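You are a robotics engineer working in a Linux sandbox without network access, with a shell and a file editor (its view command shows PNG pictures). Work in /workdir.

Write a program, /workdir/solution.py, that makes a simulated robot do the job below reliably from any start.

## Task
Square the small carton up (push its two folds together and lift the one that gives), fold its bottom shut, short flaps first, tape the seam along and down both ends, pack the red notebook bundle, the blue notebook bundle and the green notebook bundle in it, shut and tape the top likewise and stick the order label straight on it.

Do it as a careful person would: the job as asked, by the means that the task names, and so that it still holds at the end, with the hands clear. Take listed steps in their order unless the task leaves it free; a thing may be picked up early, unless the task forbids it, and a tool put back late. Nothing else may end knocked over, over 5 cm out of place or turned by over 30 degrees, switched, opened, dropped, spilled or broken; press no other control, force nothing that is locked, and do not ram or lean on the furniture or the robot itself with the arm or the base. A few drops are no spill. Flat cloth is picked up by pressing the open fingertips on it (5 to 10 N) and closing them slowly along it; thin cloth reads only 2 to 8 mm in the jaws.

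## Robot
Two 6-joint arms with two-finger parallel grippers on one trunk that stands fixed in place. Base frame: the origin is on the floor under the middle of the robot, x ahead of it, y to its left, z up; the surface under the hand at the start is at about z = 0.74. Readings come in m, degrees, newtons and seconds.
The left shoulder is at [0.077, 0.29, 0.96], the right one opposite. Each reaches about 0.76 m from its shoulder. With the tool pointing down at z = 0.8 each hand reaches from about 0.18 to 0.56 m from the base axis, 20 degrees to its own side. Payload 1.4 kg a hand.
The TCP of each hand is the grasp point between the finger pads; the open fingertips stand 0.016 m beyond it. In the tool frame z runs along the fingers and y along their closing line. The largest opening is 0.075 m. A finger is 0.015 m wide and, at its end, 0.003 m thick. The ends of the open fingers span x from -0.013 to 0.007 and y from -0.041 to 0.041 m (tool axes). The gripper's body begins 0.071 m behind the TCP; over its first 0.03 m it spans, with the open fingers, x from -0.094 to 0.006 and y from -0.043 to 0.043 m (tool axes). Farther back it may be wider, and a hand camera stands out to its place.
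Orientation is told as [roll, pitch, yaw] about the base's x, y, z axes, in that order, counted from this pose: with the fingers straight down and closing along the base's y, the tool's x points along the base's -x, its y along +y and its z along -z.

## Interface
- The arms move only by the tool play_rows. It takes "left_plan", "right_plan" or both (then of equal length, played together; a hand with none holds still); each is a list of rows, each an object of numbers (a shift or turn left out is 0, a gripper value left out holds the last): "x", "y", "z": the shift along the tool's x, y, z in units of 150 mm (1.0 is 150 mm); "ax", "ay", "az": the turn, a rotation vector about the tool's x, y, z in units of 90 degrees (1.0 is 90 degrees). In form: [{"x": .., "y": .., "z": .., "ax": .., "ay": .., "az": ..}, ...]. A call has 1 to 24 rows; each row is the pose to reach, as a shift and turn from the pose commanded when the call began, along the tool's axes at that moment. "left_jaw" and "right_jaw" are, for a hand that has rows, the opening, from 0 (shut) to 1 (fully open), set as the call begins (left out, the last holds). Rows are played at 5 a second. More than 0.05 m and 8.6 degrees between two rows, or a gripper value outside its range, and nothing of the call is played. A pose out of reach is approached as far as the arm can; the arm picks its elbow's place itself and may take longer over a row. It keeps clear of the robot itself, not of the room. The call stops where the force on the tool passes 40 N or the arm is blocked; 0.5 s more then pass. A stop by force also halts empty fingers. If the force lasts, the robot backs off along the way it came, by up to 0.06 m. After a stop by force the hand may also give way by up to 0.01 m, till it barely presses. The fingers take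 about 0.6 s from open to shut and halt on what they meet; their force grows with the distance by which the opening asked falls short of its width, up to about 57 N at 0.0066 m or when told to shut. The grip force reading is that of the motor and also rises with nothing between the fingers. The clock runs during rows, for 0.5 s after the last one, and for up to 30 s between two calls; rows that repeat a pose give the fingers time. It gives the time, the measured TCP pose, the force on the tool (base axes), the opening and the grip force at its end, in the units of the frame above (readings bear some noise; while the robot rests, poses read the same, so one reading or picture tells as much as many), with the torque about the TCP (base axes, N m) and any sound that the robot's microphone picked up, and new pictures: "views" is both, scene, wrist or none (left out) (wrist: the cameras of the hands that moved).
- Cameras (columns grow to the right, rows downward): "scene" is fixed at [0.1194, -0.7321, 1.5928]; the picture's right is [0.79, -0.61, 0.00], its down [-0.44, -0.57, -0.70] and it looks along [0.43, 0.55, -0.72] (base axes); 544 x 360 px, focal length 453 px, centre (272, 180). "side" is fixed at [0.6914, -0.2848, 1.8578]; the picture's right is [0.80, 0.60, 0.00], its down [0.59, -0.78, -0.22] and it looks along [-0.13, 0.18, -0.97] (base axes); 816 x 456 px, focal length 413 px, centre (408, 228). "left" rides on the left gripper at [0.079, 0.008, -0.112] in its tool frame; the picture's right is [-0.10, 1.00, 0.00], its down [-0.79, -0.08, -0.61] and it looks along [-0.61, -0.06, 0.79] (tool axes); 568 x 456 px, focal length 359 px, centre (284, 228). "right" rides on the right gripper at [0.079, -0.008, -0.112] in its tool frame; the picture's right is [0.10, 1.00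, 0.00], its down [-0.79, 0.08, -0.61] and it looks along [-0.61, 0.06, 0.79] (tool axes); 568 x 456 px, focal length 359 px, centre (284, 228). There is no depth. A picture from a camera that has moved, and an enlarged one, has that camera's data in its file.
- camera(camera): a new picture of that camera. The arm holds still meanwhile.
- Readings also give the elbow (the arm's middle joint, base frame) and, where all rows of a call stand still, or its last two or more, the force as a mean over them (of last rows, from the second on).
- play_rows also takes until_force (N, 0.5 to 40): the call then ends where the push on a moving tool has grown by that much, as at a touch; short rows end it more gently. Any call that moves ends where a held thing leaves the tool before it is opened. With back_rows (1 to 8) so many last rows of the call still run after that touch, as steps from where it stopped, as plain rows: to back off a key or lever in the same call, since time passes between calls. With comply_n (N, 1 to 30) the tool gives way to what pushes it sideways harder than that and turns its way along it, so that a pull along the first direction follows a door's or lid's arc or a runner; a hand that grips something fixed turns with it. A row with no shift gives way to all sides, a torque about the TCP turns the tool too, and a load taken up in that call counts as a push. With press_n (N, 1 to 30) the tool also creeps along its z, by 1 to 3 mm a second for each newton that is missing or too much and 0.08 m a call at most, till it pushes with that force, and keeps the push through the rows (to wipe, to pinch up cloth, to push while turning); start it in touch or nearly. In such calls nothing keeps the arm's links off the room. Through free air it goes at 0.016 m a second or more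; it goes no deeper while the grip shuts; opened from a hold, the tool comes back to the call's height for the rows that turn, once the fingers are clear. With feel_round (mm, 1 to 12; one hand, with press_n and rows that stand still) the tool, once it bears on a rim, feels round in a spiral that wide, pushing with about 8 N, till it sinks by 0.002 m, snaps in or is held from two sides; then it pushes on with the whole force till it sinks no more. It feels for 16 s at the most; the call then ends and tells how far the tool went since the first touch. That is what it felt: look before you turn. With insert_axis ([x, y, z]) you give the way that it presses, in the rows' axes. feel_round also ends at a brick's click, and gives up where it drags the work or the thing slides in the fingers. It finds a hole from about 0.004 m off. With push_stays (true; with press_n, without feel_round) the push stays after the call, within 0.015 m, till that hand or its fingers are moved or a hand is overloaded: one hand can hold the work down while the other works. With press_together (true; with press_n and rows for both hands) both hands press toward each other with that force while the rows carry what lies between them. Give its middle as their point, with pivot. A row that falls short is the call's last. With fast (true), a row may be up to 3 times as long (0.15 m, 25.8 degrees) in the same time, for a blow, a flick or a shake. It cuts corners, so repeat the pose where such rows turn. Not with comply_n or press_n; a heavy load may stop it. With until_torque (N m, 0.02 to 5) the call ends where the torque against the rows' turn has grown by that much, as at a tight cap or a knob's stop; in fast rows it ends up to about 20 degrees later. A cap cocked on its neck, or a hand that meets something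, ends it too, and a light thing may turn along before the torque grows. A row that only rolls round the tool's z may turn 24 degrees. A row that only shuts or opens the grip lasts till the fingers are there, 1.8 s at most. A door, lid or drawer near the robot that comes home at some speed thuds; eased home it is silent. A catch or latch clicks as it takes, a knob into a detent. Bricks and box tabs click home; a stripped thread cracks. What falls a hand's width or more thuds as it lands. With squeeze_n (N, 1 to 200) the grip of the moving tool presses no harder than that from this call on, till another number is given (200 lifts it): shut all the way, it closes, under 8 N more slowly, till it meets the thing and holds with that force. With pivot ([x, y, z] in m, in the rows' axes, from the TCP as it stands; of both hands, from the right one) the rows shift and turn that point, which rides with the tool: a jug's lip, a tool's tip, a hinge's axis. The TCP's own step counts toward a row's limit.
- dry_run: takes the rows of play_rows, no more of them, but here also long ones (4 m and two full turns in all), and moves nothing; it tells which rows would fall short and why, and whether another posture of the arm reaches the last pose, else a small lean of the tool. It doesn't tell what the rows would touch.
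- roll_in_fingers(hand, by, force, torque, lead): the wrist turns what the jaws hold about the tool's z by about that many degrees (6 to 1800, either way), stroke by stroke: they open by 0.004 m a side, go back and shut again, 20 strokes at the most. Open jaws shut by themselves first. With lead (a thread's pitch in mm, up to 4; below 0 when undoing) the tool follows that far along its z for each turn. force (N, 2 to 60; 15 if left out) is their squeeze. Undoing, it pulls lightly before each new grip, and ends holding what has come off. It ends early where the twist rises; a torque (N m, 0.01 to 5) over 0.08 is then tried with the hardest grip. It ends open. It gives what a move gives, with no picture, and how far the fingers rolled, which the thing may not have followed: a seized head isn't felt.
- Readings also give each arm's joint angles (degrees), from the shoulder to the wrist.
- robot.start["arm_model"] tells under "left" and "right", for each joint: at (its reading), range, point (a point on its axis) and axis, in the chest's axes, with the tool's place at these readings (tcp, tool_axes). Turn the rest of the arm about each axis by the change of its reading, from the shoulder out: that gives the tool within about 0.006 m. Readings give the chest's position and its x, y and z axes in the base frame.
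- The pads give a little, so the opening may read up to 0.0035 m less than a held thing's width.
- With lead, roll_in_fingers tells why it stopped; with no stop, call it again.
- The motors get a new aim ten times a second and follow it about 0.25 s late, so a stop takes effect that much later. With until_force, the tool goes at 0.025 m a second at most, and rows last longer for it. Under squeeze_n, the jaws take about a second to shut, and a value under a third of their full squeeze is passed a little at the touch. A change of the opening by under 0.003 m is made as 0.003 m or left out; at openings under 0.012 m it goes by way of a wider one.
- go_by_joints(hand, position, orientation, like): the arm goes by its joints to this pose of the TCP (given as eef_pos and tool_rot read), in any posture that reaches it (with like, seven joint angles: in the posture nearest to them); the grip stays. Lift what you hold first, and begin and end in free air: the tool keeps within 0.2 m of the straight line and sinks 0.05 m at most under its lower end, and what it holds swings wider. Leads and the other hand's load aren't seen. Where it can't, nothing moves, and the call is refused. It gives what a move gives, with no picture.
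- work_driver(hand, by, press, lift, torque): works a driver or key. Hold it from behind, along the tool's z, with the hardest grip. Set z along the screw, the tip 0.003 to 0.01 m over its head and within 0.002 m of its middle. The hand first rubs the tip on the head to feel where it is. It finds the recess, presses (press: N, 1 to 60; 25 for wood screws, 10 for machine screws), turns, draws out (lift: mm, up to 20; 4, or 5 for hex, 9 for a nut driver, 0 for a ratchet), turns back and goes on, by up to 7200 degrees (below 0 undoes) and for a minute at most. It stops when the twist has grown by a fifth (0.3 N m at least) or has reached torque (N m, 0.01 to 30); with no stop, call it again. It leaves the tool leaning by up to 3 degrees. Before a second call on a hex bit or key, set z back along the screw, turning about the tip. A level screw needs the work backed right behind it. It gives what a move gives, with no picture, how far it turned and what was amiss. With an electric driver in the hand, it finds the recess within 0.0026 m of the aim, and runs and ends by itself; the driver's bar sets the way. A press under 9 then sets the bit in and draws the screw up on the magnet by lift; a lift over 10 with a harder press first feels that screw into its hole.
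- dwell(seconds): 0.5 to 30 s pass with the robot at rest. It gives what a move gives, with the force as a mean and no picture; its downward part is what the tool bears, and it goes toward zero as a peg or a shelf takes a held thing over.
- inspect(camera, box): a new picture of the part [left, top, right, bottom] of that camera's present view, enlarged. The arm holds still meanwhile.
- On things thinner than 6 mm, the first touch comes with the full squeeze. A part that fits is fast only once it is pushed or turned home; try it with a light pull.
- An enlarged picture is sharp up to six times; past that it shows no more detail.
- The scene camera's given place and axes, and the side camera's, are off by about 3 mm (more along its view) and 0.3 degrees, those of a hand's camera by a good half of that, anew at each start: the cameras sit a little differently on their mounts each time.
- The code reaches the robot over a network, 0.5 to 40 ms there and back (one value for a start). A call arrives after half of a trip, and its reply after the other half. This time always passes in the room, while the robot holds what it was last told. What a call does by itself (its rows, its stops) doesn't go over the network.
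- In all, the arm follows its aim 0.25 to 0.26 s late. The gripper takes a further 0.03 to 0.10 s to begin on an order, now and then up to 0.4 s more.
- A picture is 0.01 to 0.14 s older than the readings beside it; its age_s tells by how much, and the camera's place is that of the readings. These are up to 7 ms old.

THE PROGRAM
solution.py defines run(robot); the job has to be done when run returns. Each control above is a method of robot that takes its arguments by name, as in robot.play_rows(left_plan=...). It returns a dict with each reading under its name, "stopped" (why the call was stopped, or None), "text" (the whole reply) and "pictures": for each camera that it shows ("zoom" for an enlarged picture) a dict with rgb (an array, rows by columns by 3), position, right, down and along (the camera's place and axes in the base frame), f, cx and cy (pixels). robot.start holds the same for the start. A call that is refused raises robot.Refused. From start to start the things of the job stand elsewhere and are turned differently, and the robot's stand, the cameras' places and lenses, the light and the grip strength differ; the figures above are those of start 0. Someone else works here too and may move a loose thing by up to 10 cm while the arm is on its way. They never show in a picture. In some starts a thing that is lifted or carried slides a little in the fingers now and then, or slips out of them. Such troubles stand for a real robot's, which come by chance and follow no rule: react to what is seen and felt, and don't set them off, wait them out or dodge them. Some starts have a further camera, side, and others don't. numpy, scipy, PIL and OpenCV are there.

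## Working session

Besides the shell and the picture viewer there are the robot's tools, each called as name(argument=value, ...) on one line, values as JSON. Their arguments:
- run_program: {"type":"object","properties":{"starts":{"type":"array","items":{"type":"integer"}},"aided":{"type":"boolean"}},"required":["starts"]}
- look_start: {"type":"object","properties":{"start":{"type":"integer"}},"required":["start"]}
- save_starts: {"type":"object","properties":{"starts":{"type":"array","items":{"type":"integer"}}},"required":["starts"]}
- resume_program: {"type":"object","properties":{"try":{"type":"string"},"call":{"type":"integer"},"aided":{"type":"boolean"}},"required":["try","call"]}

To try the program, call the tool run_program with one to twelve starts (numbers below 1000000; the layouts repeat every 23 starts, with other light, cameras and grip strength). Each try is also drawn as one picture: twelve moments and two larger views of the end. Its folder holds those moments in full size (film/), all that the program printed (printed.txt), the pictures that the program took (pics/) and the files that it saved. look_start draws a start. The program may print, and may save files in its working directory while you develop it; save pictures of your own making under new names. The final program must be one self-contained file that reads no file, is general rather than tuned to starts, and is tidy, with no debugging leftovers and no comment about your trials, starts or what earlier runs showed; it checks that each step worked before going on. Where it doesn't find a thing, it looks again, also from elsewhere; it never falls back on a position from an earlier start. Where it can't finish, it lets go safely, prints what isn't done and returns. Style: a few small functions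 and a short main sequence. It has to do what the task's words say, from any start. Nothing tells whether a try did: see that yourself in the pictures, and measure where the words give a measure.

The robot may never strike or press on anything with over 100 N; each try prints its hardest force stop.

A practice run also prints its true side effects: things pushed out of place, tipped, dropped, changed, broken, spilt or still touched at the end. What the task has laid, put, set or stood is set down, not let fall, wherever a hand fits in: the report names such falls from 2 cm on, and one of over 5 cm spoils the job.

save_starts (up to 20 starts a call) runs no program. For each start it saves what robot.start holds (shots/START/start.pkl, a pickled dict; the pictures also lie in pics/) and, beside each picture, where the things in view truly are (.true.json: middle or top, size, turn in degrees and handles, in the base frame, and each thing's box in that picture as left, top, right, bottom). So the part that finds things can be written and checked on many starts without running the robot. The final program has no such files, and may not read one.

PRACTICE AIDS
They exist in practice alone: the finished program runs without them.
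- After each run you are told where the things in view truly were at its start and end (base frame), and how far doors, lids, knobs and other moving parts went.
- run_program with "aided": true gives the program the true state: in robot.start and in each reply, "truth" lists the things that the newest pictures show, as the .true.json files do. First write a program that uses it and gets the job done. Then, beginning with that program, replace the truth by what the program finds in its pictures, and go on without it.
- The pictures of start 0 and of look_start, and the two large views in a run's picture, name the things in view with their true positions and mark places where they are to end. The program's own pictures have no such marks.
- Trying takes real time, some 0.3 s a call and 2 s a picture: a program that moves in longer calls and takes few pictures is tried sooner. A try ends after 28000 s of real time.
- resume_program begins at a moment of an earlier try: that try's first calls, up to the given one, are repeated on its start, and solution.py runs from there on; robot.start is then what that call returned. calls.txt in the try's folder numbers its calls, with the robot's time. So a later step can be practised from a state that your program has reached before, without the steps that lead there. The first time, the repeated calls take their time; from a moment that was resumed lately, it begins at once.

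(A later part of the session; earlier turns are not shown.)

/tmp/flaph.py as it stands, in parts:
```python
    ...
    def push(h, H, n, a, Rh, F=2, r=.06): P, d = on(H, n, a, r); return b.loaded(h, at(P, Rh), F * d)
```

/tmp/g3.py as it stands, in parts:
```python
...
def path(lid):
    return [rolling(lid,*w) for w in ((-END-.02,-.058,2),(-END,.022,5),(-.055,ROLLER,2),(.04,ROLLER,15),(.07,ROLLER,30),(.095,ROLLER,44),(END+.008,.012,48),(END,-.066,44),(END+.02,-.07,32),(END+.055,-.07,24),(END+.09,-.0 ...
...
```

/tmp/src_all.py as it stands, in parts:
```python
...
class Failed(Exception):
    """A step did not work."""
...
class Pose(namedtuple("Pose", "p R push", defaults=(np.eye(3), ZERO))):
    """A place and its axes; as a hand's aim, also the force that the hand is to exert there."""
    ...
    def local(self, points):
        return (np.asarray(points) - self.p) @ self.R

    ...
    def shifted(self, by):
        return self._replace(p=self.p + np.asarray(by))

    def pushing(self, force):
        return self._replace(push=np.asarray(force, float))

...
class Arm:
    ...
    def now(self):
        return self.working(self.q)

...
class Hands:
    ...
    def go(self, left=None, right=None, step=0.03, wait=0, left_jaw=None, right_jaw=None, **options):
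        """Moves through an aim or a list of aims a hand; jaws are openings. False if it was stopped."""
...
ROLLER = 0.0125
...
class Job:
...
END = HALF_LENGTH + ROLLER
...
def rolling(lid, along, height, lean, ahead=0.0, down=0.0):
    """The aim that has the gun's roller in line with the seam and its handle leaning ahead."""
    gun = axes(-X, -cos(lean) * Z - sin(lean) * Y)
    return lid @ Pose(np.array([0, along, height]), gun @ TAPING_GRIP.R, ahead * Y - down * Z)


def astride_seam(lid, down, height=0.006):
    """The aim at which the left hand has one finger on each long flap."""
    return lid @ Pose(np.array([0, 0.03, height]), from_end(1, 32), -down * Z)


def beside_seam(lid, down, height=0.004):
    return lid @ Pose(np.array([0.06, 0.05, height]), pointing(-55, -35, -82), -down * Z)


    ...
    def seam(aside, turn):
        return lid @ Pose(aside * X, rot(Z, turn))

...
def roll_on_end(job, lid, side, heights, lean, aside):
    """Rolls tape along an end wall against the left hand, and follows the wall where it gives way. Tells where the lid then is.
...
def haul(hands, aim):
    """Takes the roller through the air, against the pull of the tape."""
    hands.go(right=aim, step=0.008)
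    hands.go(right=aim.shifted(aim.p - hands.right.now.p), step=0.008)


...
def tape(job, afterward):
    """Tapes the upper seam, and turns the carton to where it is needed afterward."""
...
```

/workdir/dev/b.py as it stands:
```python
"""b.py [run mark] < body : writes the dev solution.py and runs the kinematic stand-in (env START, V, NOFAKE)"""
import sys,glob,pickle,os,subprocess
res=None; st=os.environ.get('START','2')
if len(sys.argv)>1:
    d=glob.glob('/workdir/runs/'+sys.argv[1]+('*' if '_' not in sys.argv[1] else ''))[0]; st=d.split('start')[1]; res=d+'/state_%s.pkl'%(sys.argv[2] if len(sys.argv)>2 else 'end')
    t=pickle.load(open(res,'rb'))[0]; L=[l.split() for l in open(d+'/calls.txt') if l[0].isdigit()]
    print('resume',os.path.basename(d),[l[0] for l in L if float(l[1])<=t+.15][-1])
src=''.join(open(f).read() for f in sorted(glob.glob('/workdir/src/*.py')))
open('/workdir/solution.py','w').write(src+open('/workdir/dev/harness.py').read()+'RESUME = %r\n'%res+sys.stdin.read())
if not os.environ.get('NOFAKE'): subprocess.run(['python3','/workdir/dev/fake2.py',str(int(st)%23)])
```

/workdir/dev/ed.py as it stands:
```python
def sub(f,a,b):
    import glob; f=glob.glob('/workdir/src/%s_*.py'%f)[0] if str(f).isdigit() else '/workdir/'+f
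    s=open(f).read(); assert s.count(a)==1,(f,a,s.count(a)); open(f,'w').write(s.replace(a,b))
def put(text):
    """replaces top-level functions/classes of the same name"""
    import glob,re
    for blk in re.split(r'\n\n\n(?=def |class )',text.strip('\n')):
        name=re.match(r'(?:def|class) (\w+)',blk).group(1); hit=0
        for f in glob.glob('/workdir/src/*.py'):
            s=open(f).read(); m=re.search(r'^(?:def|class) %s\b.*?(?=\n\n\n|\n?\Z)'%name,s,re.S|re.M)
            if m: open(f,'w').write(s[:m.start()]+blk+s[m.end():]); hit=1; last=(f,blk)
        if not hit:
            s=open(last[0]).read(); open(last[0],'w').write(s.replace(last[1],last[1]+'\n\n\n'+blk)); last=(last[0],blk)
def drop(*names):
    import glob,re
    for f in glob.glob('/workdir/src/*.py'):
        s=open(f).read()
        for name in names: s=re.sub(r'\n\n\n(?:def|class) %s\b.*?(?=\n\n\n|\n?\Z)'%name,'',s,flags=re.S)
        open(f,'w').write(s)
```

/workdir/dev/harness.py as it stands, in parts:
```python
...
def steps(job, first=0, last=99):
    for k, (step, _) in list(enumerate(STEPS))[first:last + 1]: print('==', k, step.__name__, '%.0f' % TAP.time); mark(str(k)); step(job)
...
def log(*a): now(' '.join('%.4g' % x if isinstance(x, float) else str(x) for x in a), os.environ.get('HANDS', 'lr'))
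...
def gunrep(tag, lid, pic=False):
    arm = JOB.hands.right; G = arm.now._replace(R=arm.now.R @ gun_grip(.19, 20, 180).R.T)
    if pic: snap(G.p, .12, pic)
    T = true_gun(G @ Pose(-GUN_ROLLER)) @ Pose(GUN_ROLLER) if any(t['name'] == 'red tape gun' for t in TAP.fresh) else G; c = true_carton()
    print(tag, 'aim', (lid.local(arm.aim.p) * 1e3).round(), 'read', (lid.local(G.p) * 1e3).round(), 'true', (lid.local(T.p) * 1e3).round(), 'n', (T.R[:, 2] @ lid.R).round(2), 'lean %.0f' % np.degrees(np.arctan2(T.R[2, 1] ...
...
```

```bash
cd /workdir && cat dev/tr.py; for r in 090_start139; do echo $r; grep -E "^(seam|pic|over|land|top|mid|edge|wall|cut)|find_carton|calibrate" runs/$r/log.txt | sed -n '1p;6,17p' | sed -E 's/ +/ /g; s/\. / /g; s/\.\]/]/g' | cut -c1-250; done
```

```text
"""tr.py runs : roller track, read and true (x across) at each stage"""
import sys,glob,re
import numpy as np
def vec(l,k):
    m=re.search(k+r' \[(.*?)\]',l); return np.array(m[1].split(),float) if m else np.full(3,np.nan)
for r in sys.argv[1:]:
  for d in sorted(glob.glob('/workdir/runs/%s*'%r)):
    out=''; st='?'
    for l in open(d+'/log.txt'):
        w=l.split()
        if not w: continue
        if w[0]=='==': st=w[2][5]
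        if w[0]=='seam': out='%s %s S%s %+.0f/%s %+.1f/%s'%(d[-3:],st,w[1][1:],float(w[2]),w[5] if w[4]=='true' else '?',float(w[3]),w[6] if w[4]=='true' else '?')
        if w[0]=='pic': out+=' P%s,%s(%.0f)'%(w[1],w[2][1:],vec(l,'REL')[0]-vec(l,'read')[0])
        if w[0] in('wall','over','land','top','mid','far','edge'): out+=' %s%.0f/%.0f'%(w[0][0],vec(l,'read')[0],vec(l,'REL')[0])
        if w[0]=='cut': print(out)
090_start139
 calibrate 58s [ 0.43 -0.228 -14.947] 2.370427412963224
 find_carton 378s (0.480 -0.115 57.9) skew -0.5 True true [ 0.483 -0.11 0.876] [59.0] kbf=50 fbf=52 lbf=88 lw=87 rbf=88
seam 0.98 0.4063 0.1563 true 6 0.9 kbf=90 fbf=90 lbf=90 lw=87 rbf=90 [ 0.483 -0.11 0.876] (59.0, 90) l [ 0.451 -0.099 0.943] e[-3 0 3] F[ 0 1 16] r [ 0.308 -0.581 1.014] e[-1 1 -0] F[-3 4 -3]
pic 9 0.47 aim [ -0 -146 12] read [ 1 -141 16] true [ 18 -152 17] n [-1 0 -0.06] lean 4 c [ 6 -0 -58] REL [ 11 -152 17] kbf=90 fbf=90 lbf=90 lw=87 rbf=90 
wall aim [ -9 -126 -62] read [ 2 -127 -47] true [ 1 -127 -38] n [-1 -0.01 -0.01] lean 4 c [ 6 -0 -58] REL [ -7 -127 -38] kbf=90 fbf=90 lbf=90 lw=87 rbf=90 rip
wall aim [ -10 -126 -38] read [ -3 -124 -21] true [ -2 -126 -14] n [-1 -0.01 0 ] lean 4 c [ 6 -0 -58] REL [ -9 -126 -14] kbf=90 fbf=90 lbf=90 lw=87 rbf=90 rip
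wall aim [ -9 -126 -14] read [ -1 -36 10] true [ 6 -39 13] n [-1 -0.06 0.02] lean -9 c [ 6 -2 -58] REL [ -1 -37 13] kbf=90 fbf=90 lbf=90 lw=87 rbf=90 rip, snap, rip
over aim [ 2 -105 6] read [ -1 -102 20] true [ -3 -103 31] n [-1 0.01 0.01] lean 10 c [ 6 -14 -58] REL [-10 -88 31] kbf=90 fbf=90 lbf=90 lw=87 rbf=90 rip
land aim [ -0 -102 12] read [-18 -82 5] true [-20 -83 14] n [-1 0.03 0.07] lean 6 c [ 6 -14 -58] REL [-27 -69 14] kbf=90 fbf=90 lbf=90 lw=87 rbf=90 
top aim [ -3 -60 12] read [-12 -36 5] true [-13 -36 14] n [-1 -0 0.05] lean -0 c [ 6 -14 -58] REL [-19 -21 14] kbf=90 fbf=90 lbf=90 lw=87 rbf=90 
mid aim [ -3 -20 12] read [-13 -9 4] true [-15 -10 14] n [-1 0.01 0.05] lean 7 c [ 6 -14 -58] REL [-21 5 14] kbf=90 fbf=90 lbf=90 lw=87 rbf=90 snap
mid aim [ 3 15 12] read [-8 25 4] true [-10 27 13] n [-1 0.01 0.05] lean 13 c [ 6 -14 -58] REL [-15 41 13] kbf=90 fbf=90 lbf=90 lw=87 rbf=90 
mid aim [ 7 42 12] read [-2 51 4] true [-4 55 13] n [-1 0.02 0.04] lean 21 c [ 6 -14 -58] REL [-9 69 13] kbf=90 fbf=90 lbf=90 lw=87 rbf=90 rip
```

```bash
cd /workdir && cat > dev/tz.py <<'E'
"""tz.py runs : statistics of the roller's stations"""
import sys,glob,re,collections
import numpy as np
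def vec(l,k):
    m=re.search(k+r' \[(.*?)\]',l); return np.array(m[1].split(),float) if m else np.full(3,np.nan)
D=collections.defaultdict(list)
for r in sys.argv[1:]:
  for d in sorted(glob.glob('/workdir/runs/%s*'%r)):
    st='?'
    for l in open(d+'/log.txt'):
        w=l.split()
        if not w: continue
        if w[0]=='==': st=w[2][5]
        if w[0]=='seam': n=collections.Counter()
        if w[0] in('pic','wall','over','land','top','mid','far','edge','cut','touch'):
            n[w[0]]+=1; a,r_,t,R,c=(vec(l,k) for k in ('aim','read','true','REL',' c')); D[(st,w[0]+str(n[w[0]]))].append(np.r_[a[2],R,r_[2]-a[2],(t-r_),c[1]])
print('           n aimz |   REL x        REL y         REL z     | read-aim z  | true-read x     y           z     | c y')
for k,v in D.items():
    v=np.array(v); P=np.nanpercentile(v,[3,50,97],axis=0)
    print('%s %-6s %2d %4.0f'%(*k,len(v),P[1,0]),*['%4.0f%4.0f%4.0f |'%tuple(p) for p in P.T[1:]])
E
python3 dev/tz.py 084 087 090
```

```text
           n aimz |   REL x        REL y         REL z     | read-aim z  | true-read x     y           z     | c y
b pic1   31   12   -7   2  19 | -152-140-135 |   10  22  30 |   -2   3  10 |   -5   0  17 |  -12  -3   2 |   -0   6   8 |   -3  -1   3 |
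b wall1  31  -62   -9   0   5 | -127-126-124 |  -61 -53 -43 |    1   5  13 |   -9  -2   4 |   -5   1   4 |   -1   3   8 |   -3  -1   3 |
b wall2  31  -38  -12  -2   2 | -127-126-124 |  -38 -32 -17 |   -3   2  13 |  -10  -2   5 |   -5   1   4 |   -0   4   8 |   -6  -1   2 |
b wall3  31  -14  -12  -2   4 | -126-125 -66 |  -12  -6  13 |    0   4  21 |  -10  -2   7 |   -5   1   5 |   -1   5   8 |   -6  -1   2 |
b over1  31   14  -10  -1   4 | -104-102 -88 |   16  22  26 |   -2   3   9 |   -6  -1   4 |   -8  -1   3 |   -1   6  10 |  -13  -3   1 |
b land1  31   12  -19  -5   5 | -100 -94 -77 |   13  13  14 |   -7  -3   2 |  -10  -1   6 |   -4   1   4 |   -1   4   8 |  -13  -3   1 |
b top1   31   12  -16  -3   7 |  -59 -47 -26 |   13  13  15 |   -6  -2   3 |   -9  -2   3 |   -6   0   3 |   -1   3   8 |  -13  -3   1 |
b far1    8   12   -4   4  15 |   97 102 106 |   13  13  13 |   -4  -1   4 |  -11  -4  10 |   -4   0   4 |   -3   2   5 |   -5  -2   2 |
b edge1  31  -25   -7   4  13 |  127 132 144 |  -24 -11  -4 |    0   7  14 |   -9   1   7 |   -5   1   5 |   -1   5  10 |  -13  -3   1 |
b wall4  31  -24  -51  -7   2 |   80 127 129 |  -22  -7  17 |    2  13  31 |   -9   0   6 |   -5   1   6 |   -1   5  10 |  -14  -7  -1 |
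b wall5  31  -38  -41   2  10 |   55 127 128 |  -36 -22  12 |    2  12  41 |  -10  -1   5 |   -4   2   6 |   -2   5  11 |   -5   1   5 |
b wall6  31  -52  -26   3  13 |   37 127 128 |  -49 -35  12 |    4  12  54 |   -9  -2   6 |   -5   2   6 |   -2   5  11 |   -4   2  17 |
b wall7  31  -66  -16   4  13 |   22 126 128 |  -64 -49  13 |    3  12  68 |  -10  -1   6 |   -5   1   6 |   -2   5  12 |   -4   2  29 |
b cut1   31  -70   25  37  49 |   91 208 216 |  -76 -65  15 |   -4   2  74 |  -10   1   8 |   -7   1   4 |   -4   3  10 |   -4   2  42 |
t pic1   38   12   -9  -2  24 | -147-139-128 |   13  20  26 |   -2   3   7 |   -6  -2  27 |   -6  -2   2 |    0   5  11 |   -4  -1   4 |
t wall1  38  -62   -2   2   7 | -127-125-124 |  -63 -57 -40 |   -3   3  12 |   -6   0   7 |   -5  -1   3 |   -2   4  11 |   -4  -1   4 |
t wall2  38  -38   -5  -0   4 | -127-125-124 |  -44 -38 -21 |   -5  -2   8 |   -5  -1   6 |   -5   0   3 |   -2   3  11 |   -7  -2   1 |
t wall3  38  -14   -5  -1   2 | -126-125 -70 |  -20 -14  12 |   -8  -3  15 |   -5   0   6 |   -4   0   4 |   -2   3   9 |   -7  -2  -0 |
t over1  38   19   -6  -2   3 | -104-102 -89 |   13  18  25 |  -10  -4   7 |   -5   0   7 |   -8  -2   2 |   -2   4  11 |  -10  -2   0 |
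t land1  38   12  -13  -2   3 | -103 -99 -75 |   13  13  15 |   -6  -1   3 |   -7   0   8 |   -4   0   4 |    0   4   9 |  -10  -2   0 |
t top1   38   12  -10   2   7 |  -62 -47 -27 |   13  14  15 |   -5  -1   5 |   -7  -1   6 |   -5   0   3 |   -2   3   8 |  -10  -2  -0 |
t far1   22   12  -22   6  10 |   92  98 139 |  -39  13  14 |  -45   0   4 |   -7  -2   3 |   -6  -2   3 |   -4   1   4 |   -6  -2  -1 |
t edge1  38  -25   -3   4  12 |  127 128 148 |  -27 -19 -11 |   -3   3   8 |   -6   2   8 |   -5   0   5 |   -1   4   9 |  -10  -2  -0 |
t wall4  38  -24  -18  -5   3 |  126 127 128 |  -26 -18  -5 |   -3   4  13 |   -5   2   6 |   -3   1   6 |   -2   3   9 |  -10  -2  -0 |
t wall5  38  -38  -11   2   5 |  125 127 128 |  -41 -31 -18 |   -3   6  14 |   -5   2   7 |   -5   0   6 |   -1   3   8 |   -5   0   3 |
t wall6  38  -52   -9   2   6 |  126 127 129 |  -54 -45 -31 |   -2   5  15 |   -6   2   7 |   -3   1   6 |   -1   3   8 |   -5   0   4 |
t wall7  38  -66   -9   3   7 |  126 127 129 |  -68 -60 -45 |   -2   4  15 |   -6   1   7 |   -5   1   5 |   -2   3  10 |   -5   0   4 |
t cut1   38  -70   25  32  40 |  196 209 225 |  -79 -71 -59 |   -7  -2   5 |   -5   2  10 |   -5   0   4 |   -3   2   7 |   -5   0   4 |
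b mid1   23   12  -17  -4   1 |  -29 -19  -1 |   13  13  14 |   -7  -3   3 |   -9  -2   2 |   -6   0   2 |   -1   4   9 |  -13  -3   0 |
b mid2   23   12  -14  -3   2 |   16  21  38 |   13  13  14 |   -7  -2   2 |  -10  -1   2 |   -6   0   4 |   -1   3   8 |  -13  -3   0 |
b mid3   23   12  -11  -2   1 |   50  55  69 |   13  13  14 |   -7  -2   3 |  -10  -1   3 |   -5   1   4 |   -1   3   8 |  -13  -3   0 |
b mid4   23   12   -7   1   4 |   80  85  94 |   12  13  13 |   -7  -2   3 |   -9   0   3 |   -4   3   6 |   -2   3   7 |  -13  -3   0 |
b mid5   23   12  -18   1   5 |  100 104 133 |  -18  12  13 |  -35  -3   3 |  -10   0   3 |   -3   2   6 |   -2   3   7 |  -13  -3   0 |
t mid1   16   12  -12  -1   4 |  -32 -24   5 |   13  14  14 |   -8  -2   3 |   -6   2   9 |   -7   0   1 |   -0   4  11 |  -12  -2  -0 |
t mid2   16   12  -10   0   3 |   12  21  39 |   13  13  14 |   -8  -1   3 |   -7   2   8 |   -7   0   3 |   -1   4  11 |  -12  -2  -0 |
t mid3   16   12   -8   1   3 |   47  54  66 |   13  13  14 |   -7  -2   3 |   -7   4   8 |   -6   1   6 |   -1   4  10 |  -12  -2  -0 |
t mid4   16   12   -7   3   6 |   79  82  94 |   12  13  14 |   -8  -2   2 |   -8   2   7 |   -5   1   7 |   -1   4   9 |  -12  -2  -0 |
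t mid5   16   12  -33   1   6 |   99 103 136 |  -42  13  14 |  -57  -2   3 |   -8   4   7 |   -6   1   8 |   -2   3   8 |  -12  -2  -0 |
```

```bash
cd /workdir && python3 - <<'E'
import sys; sys.path.insert(0,'dev')
from ed import *
put('''def roll_on_end(job, lid, side, heights, lean, against):
    """Rolls tape along an end wall against the left hand, and follows the wall where it gives way. Tells where the lid then is.

    against: how far off the seam to aim at first, as the arm yields sideways and upward to its own push.
    """
    hands, holding = job.hands, job.hands.left.aim
    for height in heights:
        hands.go(holding.pushing(holding.push + 2.5 * side * lid.R[:, 1]),
                 rolling(lid @ Pose(against), side * END, height, lean, -5.5 * side), step=0.008)
        gunrep('wall', lid)
        across, along, up = lid.local(hands.right.now.p)
        if up > 0:
            break
        against = against - 0.4 * across * X - 0.8 * (up - height) * Z
        lid = lid @ Pose(side * np.clip(side * along - END, -0.012, 0) * Y)
    hands.go(holding, rolling(lid, side * END, heights[-1], lean), step=0.008)
    return lid


def tape_first_end(job, lid):
    """Rolls tape up the far end and onto the seam. Tells where the lid then is."""
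    hands = job.hands
    lid = roll_on_end(job, lid, -1, (-0.058, -0.038, -0.019), 2, -0.009 * X - 0.004 * Z)
    for along in (-0.102, -0.094, -0.086):
        hands.go(right=rolling(lid, -END, -0.008, 2))
        haul(hands, rolling(lid, -END, 0.017, 5))
        haul(hands, rolling(lid, along, 0.015, 8))
        gunrep('over', lid)
        hands.go(right=[rolling(lid, along, 0.008, 8), rolling(lid @ Pose(0.002 * X), along, 0.01, 8, 0.7, 7)], step=0.008)
        gunrep('land', lid)
        if lid.local(hands.right.now.p)[2] > -0.003:
            hands.go(right=rolling(lid @ Pose(-0.003 * X), -0.06, ROLLER, 2, 1.5, 7), step=0.008)
            gunrep('top', lid)
            return lid
    raise Failed("the tape gun does not get over the carton's edge")


def roll_along_seam(hands, lid):
    """Rolls tape along the seam, and steers against what the roller strays. Tells at what height it felt the lid."""
    against, heights = -0.002 * lid.R[:, 0], []
    for along, lean in ((-0.02, 7), (0.02, 13), (0.05, 22), (0.074, 32), (0.094, 39)):
        aim = rolling(lid, along, ROLLER, lean, 0.6, 7.2)
        hands.go(right=aim.shifted(against), step=0.01)
        gunrep('mid', lid)
        stray = hands.right.now.p - aim.p
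        against = against - 0.5 * stray * (X + Y)
        heights.append(stray[2])
    return lid.shifted(np.median(heights) * Z)


def tape_seam_and_second_end(job, lid):
    """Steadies the carton beside the seam, rolls on along it and down the near end, and cuts the tape."""
    hands = job.hands
    hands.go(left=[astride_seam(lid, 0), astride_seam(lid, 0, 0.03)])
    hands.go(left=beside_seam(lid, 0, 0.03), left_jaw=0)
    hands.go(left=[beside_seam(lid, 0), beside_seam(lid, 16)], step=0.01)
    lid = roll_along_seam(hands, lid)
    hands.go(right=[rolling(lid, 0.105, ROLLER, 42), rolling(lid, END + 0.008, 0.012, 46)], step=0.006)
    haul(hands, rolling(lid, END + 0.003, -0.02, 46))
    gunrep('edge', lid)
    lid = roll_on_end(job, lid, 1, (-0.02, -0.033, -0.046, -0.058), 46, -0.011 * X - 0.008 * Z)
    aside = lid @ Pose(0.03 * X)
    hands.go(right=[rolling(lid, END + 0.02, -0.068, 32), rolling(aside, END + 0.09, -0.068, 15)], step=0.01)
    gunrep('cut', lid)
    return lid''')
E
cat > /tmp/body.py <<'E'
def body(job): steps(job,5,5)
E
python3 dev/b.py 090_start131 turned0 < /tmp/body.py | cut -c1-150
```

```text
fake 16 t=124
    gun table tape_bottom>tape>bring_gun -17.5 [1460] 
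    relaxed left tape_bottom>tape 4.65 [1622] [23. 56. 24. 67. 31. -6.]
resume 090_start131 256
```

```bash
cd /workdir && cat > dev/body2.py <<'E'
def body(job): steps(job,0,5); steps(job,5,9); steps(job,9)
E
NOFAKE=1 python3 dev/b.py < dev/body2.py
```

```text
(no output)
```

run_program(starts=[131,137,139,142,143,144], aided=true)

```text
start 131: the program did not end by itself; ended at 16933 s after 22421 calls; force stops 0; side effects: order carton right is still touched; order carton left is still touched; picture: runs/091_start131/film.png
truly, at the start (base frame, m): notebook bundle middle [0.428, 0.045, 0.786], turned -137.0 degrees; small carton inside top [0.458, -0.169, 0.823], turned -122.0 degrees; notebook bundle middle [0.328, 0.266, 0.786], turned 31.0 degrees; notebook bundle middle [0.54, 0.195, 0.786], turned -73.0 degrees; order label middle [0.587, 0.069, 0.815], turned -84.0 degrees; small carton back bottom flap middle [0.334, -0.28, 0.751], turned to 0.0 degrees (shut 90.0, open 0.0); small carton front bottom flap middle [0.419, -0.144, 0.742], turned to 0.0 degrees (shut 90.0, open 0.0); small carton left bottom flap middle [0.438, -0.121, 0.748], turned to 0.0 degrees (shut 90.0, open 0.0); small carton right bottom flap middle [0.321, -0.307, 0.745], turned to -0.0 degrees (shut 90.0, open 0.0); small carton back wall middle [0.416, -0.331, 0.751], turned to 178.0 degrees (shut 90.0, open 0.0); small carton left wall middle [0.516, -0.17, 0.748], turned to 2.0 degrees (shut 90.0, open 0.0); small carton right wall middle [0.4, -0.356, 0.745], turned to 2.0 degrees (shut 90.0, open 0.0); label feeder middle [0.613, 0.072, 0.777], turned -84.0 degrees
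truly, at the end (base frame, m): small carton middle [0.354, -0.259, 0.743], turned -88.0 degrees; notebook bundle middle [0.475, 0.322, 0.786], turned -89.0 degrees; small carton inside top [0.305, -0.26, 0.825], turned -88.0 degrees; notebook bundle middle [0.328, 0.266, 0.786], turned 31.0 degrees; notebook bundle middle [0.54, 0.195, 0.786], turned -73.0 degrees; order label middle [0.587, 0.069, 0.815], turned -84.0 degrees; small carton left bottom flap middle [0.259, -0.147, 0.824], turned to -0.0 degrees (shut 90.0, open 0.0); small carton left wall middle [0.351, -0.144, 0.824], turned to 91.4 degrees (shut 90.0, open 0.0); small carton right bottom flap middle [0.265, -0.371, 0.826], turned to 0.0 degrees (shut 90.0, open 0.0); small carton right wall middle [0.358, -0.368, 0.826], turned to 91.4 degrees (shut 90.0, open 0.0); small carton left top flap middle [0.444, -0.142, 0.824], turned to 0.0 degrees (shut 90.0, open 0.0); small carton right top flap middle [0.45, -0.365, 0.826], turned to 0.0 degrees (shut 90.0, open 0.0); small carton back bottom flap middle [0.258, -0.256, 0.906], turned to 0.2 degrees (shut 90.0, open 0.0); small carton back wall middle [0.354, -0.253, 0.906], turned to 88.6 degrees (shut 90.0, open 0.0); small carton front bottom flap middle [0.258, -0.262, 0.743], turned to -0.0 degrees (shut 90.0, open 0.0); small carton back top flap middle [0.451, -0.251, 0.906], turned to 0.2 degrees (shut 90.0, open 0.0)
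truly, parts that move: small carton back bottom flap turns from 90 (shut) to 0 (open) degrees: 0 at the start, 0 to 0.2 on the way, 0.2 at the end; small carton front bottom flap turns from 90 (shut) to 0 (open) degrees: 0 at the start, -0.1 to 1.1 on the way, -0 at the end; small carton left bottom flap turns from 90 (shut) to 0 (open) degrees: 0 at the start, -0.3 to 0 on the way, -0 at the end; small carton right bottom flap turns from 90 (shut) to 0 (open) degrees: -0 at the start, -0 to 0.2 on the way, 0 at the end; small carton back wall turns from 90 (shut) to 0 (open) degrees: 178 at the start, 45 to 178 on the way, 88.6 at the end; small carton left wall turns from 90 (shut) to 0 (open) degrees: 2 at the start, 2 to 135 on the way, 91.4 at the end; small carton right wall turns from 90 (shut) to 0 (open) degrees: 2 at the start, 2 to 135 on the way, 91.4 at the end; small carton back top flap turns from 90 (shut) to 0 (open) degrees: 0 at the start, 0 to 0.2 on the way, 0.2 at the end

start 137: the program ran to its end; ended at 1463 s after 965 calls; force stops 0; side effects: none; picture: runs/091_start137/film.png
truly, at the start (base frame, m): small carton middle [0.449, -0.283, 0.742], turned -102.0 degrees; notebook bundle middle [0.368, -0.086, 0.786], turned 112.0 degrees; small carton inside top [0.401, -0.272, 0.823], turned -102.0 degrees; notebook bundle middle [0.42, 0.001, 0.786], turned -94.0 degrees; notebook bundle middle [0.41, 0.108, 0.786], turned 49.0 degrees; order label middle [0.634, 0.042, 0.815], turned -101.0 degrees; small carton left bottom flap middle [0.365, -0.234, 0.748], turned to 0.0 degrees (shut 90.0, open 0.0); small carton front bottom flap middle [0.355, -0.262, 0.742], turned to 0.0 degrees (shut 90.0, open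 0.0); small carton left wall middle [0.456, -0.253, 0.748], turned to 2.0 degrees (shut 90.0, open 0.0); small carton back bottom flap middle [0.321, -0.418, 0.751], turned to 0.0 degrees (shut 90.0, open 0.0); small carton right bottom flap middle [0.318, -0.449, 0.745], turned to -0.0 degrees (shut 90.0, open 0.0); small carton back wall middle [0.415, -0.439, 0.751], turned to 178.0 degrees (shut 90.0, open 0.0); small carton left top flap middle [0.546, -0.273, 0.748], turned to 0.0 degrees (shut 90.0, open 0.0); small carton front top flap middle [0.543, -0.304, 0.742], turned to 0.0 degrees (shut 90.0, open 0.0); small carton right wall middle [0.408, -0.469, 0.745], turned to 2.0 degrees (shut 90.0, open 0.0); small carton back top flap middle [0.509, -0.46, 0.751], turned to 0.0 degrees (shut 90.0, open 0.0)
truly, at the end (base frame, m): small carton middle [0.491, -0.221, 0.797], turned -79.0 degrees; small carton inside top [0.411, -0.237, 0.748], turned -79.0 degrees; notebook bundle middle [0.406, -0.24, 0.79], turned -77.0 degrees; notebook bundle middle [0.396, -0.187, 0.793], turned 99.0 degrees; order label middle [0.439, -0.231, 0.855], turned -170.0 degrees; small carton right top flap middle [0.424, -0.309, 0.849], turned to 89.9 degrees (shut 90.0, open 0.0); small carton back top flap middle [0.371, -0.249, 0.853], turned to 90.1 degrees (shut 90.0, open 0.0); small carton right wall middle [0.432, -0.349, 0.797], turned to 88.4 degrees (shut 90.0, open 0.0); small carton back wall middle [0.331, -0.256, 0.797], turned to 91.6 degrees (shut 90.0, open 0.0); small carton front top flap middle [0.451, -0.229, 0.853], turned to 90.2 degrees (shut 90.0, open 0.0); parts bin middle [0.27, 0.54, 1.093], turned 0.0 degrees; small carton left top flap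 middle [0.399, -0.169, 0.849], turned to 89.9 degrees (shut 90.0, open 0.0); small carton back bottom flap middle [0.371, -0.249, 0.742], turned to 90.0 degrees (shut 90.0, open 0.0); small carton front bottom flap middle [0.451, -0.229, 0.742], turned to 90.0 degrees (shut 90.0, open 0.0); small carton left wall middle [0.39, -0.129, 0.797], turned to 88.4 degrees (shut 90.0, open 0.0); small carton left bottom flap middle [0.399, -0.169, 0.745], turned to 89.7 degrees (shut 90.0, open 0.0)
truly, parts that move: small carton left bottom flap turns from 90 (shut) to 0 (open) degrees: 0 at the start, 0 to 115.3 on the way, 89.7 at the end; small carton front bottom flap turns from 90 (shut) to 0 (open) degrees: 0 at the start, 0 to 90.3 on the way, 90 at the end; small carton left wall turns from 90 (shut) to 0 (open) degrees: 2 at the start, 2 to 135 on the way, 88.4 at the end; small carton back bottom flap turns from 90 (shut) to 0 (open) degrees: 0 at the start, 0 to 90.3 on the way, 90 at the end; small carton right bottom flap turns from 90 (shut) to 0 (open) degrees: -0 at the start, -0.1 to 115.2 on the way, 89.7 at the end; small carton back wall turns from 90 (shut) to 0 (open) degrees: 178 at the start, 45 to 178 on the way, 91.6 at the end; small carton left top flap turns from 90 (shut) to 0 (open) degrees: 0 at the start, -0.1 to 95.5 on the way, 89.9 at the end; small carton front top flap turns from 90 (shut) to 0 (open) degrees: 0 at the start, -1.5 to 90.3 on the way, 90.2 at the end

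start 139: the program ran to its end; ended at 1518 s after 983 calls; force stops 0; side effects: none; picture: runs/091_start139/film.png
truly, at the start (base frame, m): small carton middle [0.456, -0.146, 0.742], turned -105.0 degrees; notebook bundle middle [0.402, 0.023, 0.786], turned -100.0 degrees; small carton inside top [0.408, -0.133, 0.823], turned -105.0 degrees; notebook bundle middle [0.393, 0.126, 0.786], turned 112.0 degrees; notebook bundle middle [0.475, 0.261, 0.786], turned 50.0 degrees; order label middle [0.559, 0.101, 0.815], turned -71.0 degrees; small carton left bottom flap middle [0.374, -0.093, 0.748], turned to 0.0 degrees (shut 90.0, open 0.0); small carton front bottom flap middle [0.363, -0.121, 0.742], turned to 0.0 degrees (shut 90.0, open 0.0); small carton back bottom flap middle [0.322, -0.276, 0.751], turned to 0.0 degrees (shut 90.0, open 0.0); small carton left wall middle [0.464, -0.116, 0.748], turned to 2.0 degrees (shut 90.0, open 0.0); small carton right bottom flap middle [0.318, -0.306, 0.745], turned to -0.0 degrees (shut 90.0, open 0.0); small carton back wall middle [0.415, -0.3, 0.751], turned to 178.0 degrees (shut 90.0, open 0.0); small carton right wall middle [0.408, -0.33, 0.745], turned to 2.0 degrees (shut 90.0, open 0.0); label feeder middle [0.583, 0.109, 0.777], turned -71.0 degrees; small carton left top flap middle [0.553, -0.14, 0.748], turned to 0.0 degrees (shut 90.0, open 0.0); small carton front top flap middle [0.549, -0.17, 0.742], turned to 0.0 degrees (shut 90.0, open 0.0)
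truly, at the end (base frame, m): small carton middle [0.485, -0.221, 0.797], turned -82.0 degrees; notebook bundle middle [0.409, -0.29, 0.793], turned -83.0 degrees; small carton inside top [0.404, -0.233, 0.748], turned -82.0 degrees; notebook bundle middle [0.397, -0.237, 0.79], turned 100.0 degrees; notebook bundle middle [0.39, -0.184, 0.793], turned 98.0 degrees; order label middle [0.431, -0.234, 0.855], turned -174.0 degrees; small carton right top flap middle [0.414, -0.305, 0.849], turned to 89.9 degrees (shut 90.0, open 0.0); small carton back top flap middle [0.364, -0.243, 0.853], turned to 90.1 degrees (shut 90.0, open 0.0); small carton right wall middle [0.421, -0.345, 0.797], turned to 88.4 degrees (shut 90.0, open 0.0); small carton front top flap middle [0.445, -0.227, 0.853], turned to 90.2 degrees (shut 90.0, open 0.0); small carton back wall middle [0.324, -0.249, 0.797], turned to 91.6 degrees (shut 90.0, open 0.0); red tape gun middle [0.482, -0.545, 0.769], turned 24.0 degrees; small carton left top flap middle [0.395, -0.164, 0.849], turned to 89.9 degrees (shut 90.0, open 0.0); small carton back bottom flap middle [0.364, -0.243, 0.742], turned to 90.0 degrees (shut 90.0, open 0.0); label feeder middle [0.583, 0.109, 0.777], turned -71.0 degrees; small carton front bottom flap middle [0.445, -0.227, 0.742], turned to 90.0 degrees (shut 90.0, open 0.0)
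truly, parts that move: small carton left bottom flap turns from 90 (shut) to 0 (open) degrees: 0 at the start, 0 to 114.6 on the way, 89.7 at the end; small carton front bottom flap turns from 90 (shut) to 0 (open) degrees: 0 at the start, 0 to 90.3 on the way, 90 at the end; small carton back bottom flap turns from 90 (shut) to 0 (open) degrees: 0 at the start, 0 to 90.3 on the way, 90 at the end; small carton left wall turns from 90 (shut) to 0 (open) degrees: 2 at the start, 2 to 135 on the way, 88.4 at the end; small carton right bottom flap turns from 90 (shut) to 0 (open) degrees: -0 at the start, -0 to 112.6 on the way, 89.7 at the end; small carton back wall turns from 90 (shut) to 0 (open) degrees: 178 at the start, 45 to 178 on the way, 91.6 at the end; small carton right wall turns from 90 (shut) to 0 (open) degrees: 2 at the start, 2 to 135 on the way, 88.4 at the end; small carton left top flap turns from 90 (shut) to 0 (open) degrees: 0 at the start, 0 to 95.5 on the way, 89.9 at the end

start 142: the program ran to its end; ended at 1451 s after 935 calls; force stops 0; side effects: none; picture: runs/091_start142/film.png
truly, at the start (base frame, m): small carton middle [0.455, -0.148, 0.742], turned -94.0 degrees; notebook bundle middle [0.396, 0.149, 0.786], turned -160.0 degrees; small carton inside top [0.405, -0.145, 0.823], turned -94.0 degrees; notebook bundle middle [0.471, 0.311, 0.786], turned -108.0 degrees; notebook bundle middle [0.591, 0.198, 0.786], turned -87.0 degrees; order label middle [0.64, 0.1, 0.815], turned -90.0 degrees; small carton left bottom flap middle [0.364, -0.112, 0.748], turned to 0.0 degrees (shut 90.0, open 0.0); small carton front bottom flap middle [0.358, -0.142, 0.742], turned to 0.0 degrees (shut 90.0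, open 0.0); small carton left wall middle [0.457, -0.118, 0.748], turned to 2.0 degrees (shut 90.0, open 0.0); small carton back bottom flap middle [0.348, -0.301, 0.751], turned to 0.0 degrees (shut 90.0, open 0.0); small carton right bottom flap middle [0.35, -0.332, 0.745], turned to -0.0 degrees (shut 90.0, open 0.0); small carton back wall middle [0.444, -0.308, 0.751], turned to 178.0 degrees (shut 90.0, open 0.0); small carton left top flap middle [0.549, -0.124, 0.748], turned to 0.0 degrees (shut 90.0, open 0.0); small carton front top flap middle [0.551, -0.155, 0.742], turned to 0.0 degrees (shut 90.0, open 0.0); small carton right wall middle [0.442, -0.338, 0.745], turned to 2.0 degrees (shut 90.0, open 0.0); small carton back top flap middle [0.54, -0.314, 0.751], turned to 0.0 degrees (shut 90.0, open 0.0)
truly, at the end (base frame, m): small carton middle [0.49, -0.222, 0.797], turned -77.0 degrees; notebook bundle middle [0.417, -0.293, 0.793], turned -79.0 degrees; small carton inside top [0.41, -0.241, 0.748], turned -77.0 degrees; notebook bundle middle [0.405, -0.244, 0.79], turned -76.0 degrees; notebook bundle middle [0.393, -0.19, 0.793], turned -78.0 degrees; order label middle [0.447, -0.233, 0.855], turned -168.0 degrees; small carton right top flap middle [0.426, -0.313, 0.849], turned to 89.9 degrees (shut 90.0, open 0.0); small carton back top flap middle [0.371, -0.255, 0.853], turned to 90.1 degrees (shut 90.0, open 0.0); small carton right wall middle [0.436, -0.352, 0.797], turned to 88.4 degrees (shut 90.0, open 0.0); small carton back wall middle [0.332, -0.264, 0.797], turned to 91.6 degrees (shut 90.0, open 0.0); small carton front top flap middle [0.45, -0.232, 0.853], turned to 90.2 degrees (shut 90.0, open 0.0); small carton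 left top flap middle [0.395, -0.174, 0.849], turned to 89.9 degrees (shut 90.0, open 0.0); small carton back bottom flap middle [0.371, -0.255, 0.742], turned to 90.0 degrees (shut 90.0, open 0.0); red tape gun middle [0.524, -0.572, 0.769], turned 11.0 degrees; small carton front bottom flap middle [0.45, -0.232, 0.742], turned to 90.0 degrees (shut 90.0, open 0.0); small carton left wall middle [0.385, -0.134, 0.797], turned to 88.4 degrees (shut 90.0, open 0.0)
truly, parts that move: small carton left bottom flap turns from 90 (shut) to 0 (open) degrees: 0 at the start, 0 to 118.4 on the way, 89.7 at the end; small carton front bottom flap turns from 90 (shut) to 0 (open) degrees: 0 at the start, 0 to 90.3 on the way, 90 at the end; small carton left wall turns from 90 (shut) to 0 (open) degrees: 2 at the start, 2 to 135 on the way, 88.4 at the end; small carton back bottom flap turns from 90 (shut) to 0 (open) degrees: 0 at the start, 0 to 90.3 on the way, 90 at the end; small carton right bottom flap turns from 90 (shut) to 0 (open) degrees: -0 at the start, -0 to 118.4 on the way, 89.7 at the end; small carton back wall turns from 90 (shut) to 0 (open) degrees: 178 at the start, 45 to 178 on the way, 91.6 at the end; small carton left top flap turns from 90 (shut) to 0 (open) degrees: 0 at the start, -0.7 to 95.6 on the way, 89.9 at the end; small carton front top flap turns from 90 (shut) to 0 (open) degrees: 0 at the start, -0.7 to 90.3 on the way, 90.2 at the end

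start 143: the program did not end by itself; ended at 20623 s after 26500 calls; force stops 0; side effects: order carton front top is still touched; tape gun is still touched; picture: runs/091_start143/film.png
truly, at the start (base frame, m): small carton middle [0.47, -0.159, 0.742], turned -86.0 degrees; notebook bundle middle [0.351, 0.031, 0.786], turned 10.0 degrees; small carton inside top [0.421, -0.162, 0.823], turned -86.0 degrees; notebook bundle middle [0.39, 0.181, 0.786], turned -175.0 degrees; notebook bundle middle [0.502, 0.194, 0.786], turned -68.0 degrees; order label middle [0.552, 0.049, 0.815], turned -72.0 degrees; small carton left bottom flap middle [0.376, -0.135, 0.748], turned to 0.0 degrees (shut 90.0, open 0.0); small carton front bottom flap middle [0.374, -0.166, 0.742], turned to 0.0 degrees (shut 90.0, open 0.0); small carton left wall middle [0.468, -0.129, 0.748], turned to 2.0 degrees (shut 90.0, open 0.0); small carton back bottom flap middle [0.385, -0.325, 0.751], turned to 0.0 degrees (shut 90.0, open 0.0); small carton right bottom flap middle [0.391, -0.355, 0.745], turned to -0.0 degrees (shut 90.0, open 0.0); small carton back wall middle [0.482, -0.318, 0.751], turned to 178.0 degrees (shut 90.0, open 0.0); small carton right wall middle [0.484, -0.348, 0.745], turned to 2.0 degrees (shut 90.0, open 0.0); small carton left top flap middle [0.56, -0.122, 0.748], turned to 0.0 degrees (shut 90.0, open 0.0); small carton front top flap middle [0.566, -0.152, 0.742], turned to 0.0 degrees (shut 90.0, open 0.0); label feeder middle [0.576, 0.057, 0.777], turned -72.0 degrees
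truly, at the end (base frame, m): small carton middle [0.521, -0.058, 0.797], turned -43.0 degrees; notebook bundle middle [0.498, -0.15, 0.793], turned 137.0 degrees; small carton inside top [0.465, -0.118, 0.748], turned -43.0 degrees; notebook bundle middle [0.459, -0.122, 0.79], turned -44.0 degrees; notebook bundle middle [0.423, -0.089, 0.793], turned -43.0 degrees; order label middle [0.552, 0.049, 0.815], turned -72.0 degrees; small carton front top flap middle [0.493, -0.088, 0.853], turned to 90.3 degrees (shut 90.0, open 0.0); small carton left top flap middle [0.416, -0.071, 0.849], turned to 90.0 degrees (shut 90.0, open 0.0); red tape gun middle [0.345, 0.042, 0.939], turned -31.0 degrees; small carton left wall middle [0.385, -0.044, 0.797], turned to 87.6 degrees (shut 90.0, open 0.0); small carton back top flap middle [0.436, -0.159, 0.878], turned to 51.9 degrees (shut 90.0, open 0.0); small carton left bottom flap middle [0.416, -0.071, 0.745], turned to 89.7 degrees (shut 90.0, open 0.0); small carton front bottom flap middle [0.493, -0.088, 0.742], turned to 90.0 degrees (shut 90.0, open 0.0); small carton right top flap middle [0.519, -0.17, 0.849], turned to 90.0 degrees (shut 90.0, open 0.0); label feeder middle [0.576, 0.057, 0.777], turned -72.0 degrees; small carton back wall middle [0.414, -0.182, 0.797], turned to 92.4 degrees (shut 90.0, open 0.0)
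truly, parts that move: small carton left bottom flap turns from 90 (shut) to 0 (open) degrees: 0 at the start, -0.4 to 115.8 on the way, 89.7 at the end; small carton front bottom flap turns from 90 (shut) to 0 (open) degrees: 0 at the start, -0.3 to 90.3 on the way, 90 at the end; small carton left wall turns from 90 (shut) to 0 (open) degrees: 2 at the start, 2 to 135 on the way, 87.6 at the end; small carton back bottom flap turns from 90 (shut) to 0 (open) degrees: 0 at the start, -0.3 to 90.3 on the way, 90 at the end; small carton right bottom flap turns from 90 (shut) to 0 (open) degrees: -0 at the start, -0 to 118.7 on the way, 89.7 at the end; small carton back wall turns from 90 (shut) to 0 (open) degrees: 178 at the start, 45 to 178 on the way, 92.4 at the end; small carton right wall turns from 90 (shut) to 0 (open) degrees: 2 at the start, 2 to 135 on the way, 88.5 at the end; small carton left top flap turns from 90 (shut) to 0 (open) degrees: 0 at the start, -1.5 to 95.7 on the way, 90 at the end

start 144: the program ran to its end; ended at 1391 s after 901 calls; force stops 0; side effects: none; picture: runs/091_start144/film.png
truly, at the start (base frame, m): small carton middle [0.435, -0.145, 0.742], turned -90.0 degrees; notebook bundle middle [0.331, 0.02, 0.786], turned 106.0 degrees; small carton inside top [0.385, -0.145, 0.823], turned -90.0 degrees; notebook bundle middle [0.458, 0.102, 0.786], turned -155.0 degrees; notebook bundle middle [0.408, 0.259, 0.786], turned -111.0 degrees; order label middle [0.59, 0.1, 0.815], turned -90.0 degrees; small carton left bottom flap middle [0.343, -0.115, 0.748], turned to 0.0 degrees (shut 90.0, open 0.0); small carton front bottom flap middle [0.339, -0.145, 0.742], turned to 0.0 degrees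 (shut 90.0, open 0.0); small carton left wall middle [0.435, -0.115, 0.748], turned to 2.0 degrees (shut 90.0, open 0.0); small carton back bottom flap middle [0.339, -0.305, 0.751], turned to 0.0 degrees (shut 90.0, open 0.0); small carton right bottom flap middle [0.343, -0.335, 0.745], turned to -0.0 degrees (shut 90.0, open 0.0); small carton left top flap middle [0.527, -0.115, 0.748], turned to 0.0 degrees (shut 90.0, open 0.0); small carton back wall middle [0.435, -0.305, 0.751], turned to 178.0 degrees (shut 90.0, open 0.0); small carton front top flap middle [0.531, -0.145, 0.742], turned to 0.0 degrees (shut 90.0, open 0.0); small carton right wall middle [0.435, -0.335, 0.745], turned to 2.0 degrees (shut 90.0, open 0.0); label feeder middle [0.616, 0.1, 0.777], turned -90.0 degrees
truly, at the end (base frame, m): small carton middle [0.493, -0.222, 0.797], turned -76.0 degrees; notebook bundle middle [0.427, -0.297, 0.793], turned 103.0 degrees; small carton inside top [0.414, -0.242, 0.748], turned -76.0 degrees; notebook bundle middle [0.409, -0.242, 0.79], turned -75.0 degrees; notebook bundle middle [0.397, -0.192, 0.793], turned -76.0 degrees; order label middle [0.452, -0.233, 0.855], turned -166.0 degrees; small carton right top flap middle [0.431, -0.313, 0.849], turned to 89.9 degrees (shut 90.0, open 0.0); small carton back top flap middle [0.375, -0.256, 0.853], turned to 90.1 degrees (shut 90.0, open 0.0); small carton right wall middle [0.442, -0.352, 0.797], turned to 88.4 degrees (shut 90.0, open 0.0); small carton back wall middle [0.336, -0.266, 0.797], turned to 91.6 degrees (shut 90.0, open 0.0); small carton front top flap middle [0.454, -0.232, 0.853], turned to 90.2 degrees (shut 90.0, open 0.0); red tape gun middle [0.465, -0.565,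 0.769], turned 10.0 degrees; small carton left top flap middle [0.398, -0.175, 0.849], turned to 89.9 degrees (shut 90.0, open 0.0); small carton back bottom flap middle [0.375, -0.256, 0.742], turned to 90.0 degrees (shut 90.0, open 0.0); small carton front bottom flap middle [0.454, -0.232, 0.742], turned to 90.0 degrees (shut 90.0, open 0.0); small carton left wall middle [0.386, -0.136, 0.797], turned to 88.4 degrees (shut 90.0, open 0.0)
truly, parts that move: small carton left bottom flap turns from 90 (shut) to 0 (open) degrees: 0 at the start, 0 to 114.6 on the way, 89.7 at the end; small carton front bottom flap turns from 90 (shut) to 0 (open) degrees: 0 at the start, 0 to 90.3 on the way, 90 at the end; small carton left wall turns from 90 (shut) to 0 (open) degrees: 2 at the start, 2 to 135 on the way, 88.4 at the end; small carton back bottom flap turns from 90 (shut) to 0 (open) degrees: 0 at the start, 0 to 90.3 on the way, 90 at the end; small carton right bottom flap turns from 90 (shut) to 0 (open) degrees: -0 at the start, -0 to 118.5 on the way, 89.7 at the end; small carton left top flap turns from 90 (shut) to 0 (open) degrees: 0 at the start, -0.4 to 95.5 on the way, 89.9 at the end; small carton back wall turns from 90 (shut) to 0 (open) degrees: 178 at the start, 45 to 178 on the way, 91.6 at the end; small carton front top flap turns from 90 (shut) to 0 (open) degrees: 0 at the start, -0.9 to 90.3 on the way, 90.2 at the end
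```

```bash
cd /workdir; for s in 131 143; do wc -l runs/091_start$s/log.txt; grep -n -m4 -B2 "out of reach\|stopped in" runs/091_start$s/log.txt | cut -c1-260; tail -2 runs/091_start$s/log.txt | cut -c1-260; tail -3 runs/091_start$s/calls.txt | cut -c1-300; done; du -sh runs/091*
```

```text
44540 runs/091_start131/log.txt
36-== 3 stand_upside_down 232
37-axle 0.2397 lw=89 [ 0.355 -0.258  0.824] (3.0, 0) l [ 0.313 -0.141  0.832] e[-0.  4. -0.] F[-1. 10.  3.] r [ 0.324 -0.38   0.834] e[ 2. -0.  2.] F[-0. -5.  1.]
38:  NOTE 248 left hand out of reach,  row 1 (row 1: the arm would meet the robot's body; short by 0.013 m and 2.0 degrees) None
39:  NOTE 248 left hand out of reach,  row 1 (row 1: the arm would meet the robot's body; short by 0.018 m and 4.0 degrees) None
40:  NOTE 248 right hand out of reach, row 1 (row 1: the arm would meet the robot's body; short by 0.004 m and 1.0 degrees) None
41:  NOTE 249 left hand out of reach,  row 1 (row 1: the arm would meet the robot's body; short by 0.018 m and 4.0 degrees) None
  NOTE 16932 left hand out of reach,  row 1 (row 1: the arm would meet the robot's body; short by 0.019 m and 4.0 degrees) None
  NOTE 16932 right hand out of reach, row 1 (row 1: the arm would meet the robot's body; short by 0.018 m and 4.0 degrees) None
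22419 16931.7 s play_rows
22420 16932.5 s play_rows
22421 16933.2 s play_rows
25981 runs/091_start143/log.txt
205-  NOTE 1083 heard snap None
206-cut aim [ 30. 216. -68.] read [ 31. 211. -67.] true [ 30. 211. -67.] n [-1.   -0.   -0.01] lean 16 c [ -4.  -1. -57.] REL [ 33. 212. -68.] ktf=90 fbf=90 ftf=90 lbf=89 ltf=90 lw=88 rtf=90 snap
207:  NOTE 1084 right hand out of reach, row 1 (row 1: the arm would meet the other arm; short by 0.034 m and 1.0 degrees) None
208:  NOTE 1085 right hand out of reach, row 1 (row 1: the arm would meet the other arm; short by 0.031 m and 2.0 degrees) None
209:  NOTE 1085 right hand out of reach, row 1 (row 1: the arm would meet the other arm; short by 0.032 m and 2.0 degrees) None
210:  NOTE 1086 right hand out of reach, row 1 (row 1: the arm would meet the other arm; short by 0.031 m and 2.0 degrees) None
  NOTE 20621 right hand out of reach, row 1 (row 1: the arm would meet the other arm; short by 0.03 m and 2.0 degrees) None
  NOTE 20622 right hand out of reach, row 1 (row 1: the arm would meet the other arm; short by 0.03 m and 2.0 degrees) None
26498 20621.3 s play_rows
26499 20622.0 s play_rows
26500 20622.8 s play_rows
39M	runs/091_start131
105M	runs/091_start137
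102M	runs/091_start139
99M	runs/091_start142
76M	runs/091_start143
106M	runs/091_start144
```

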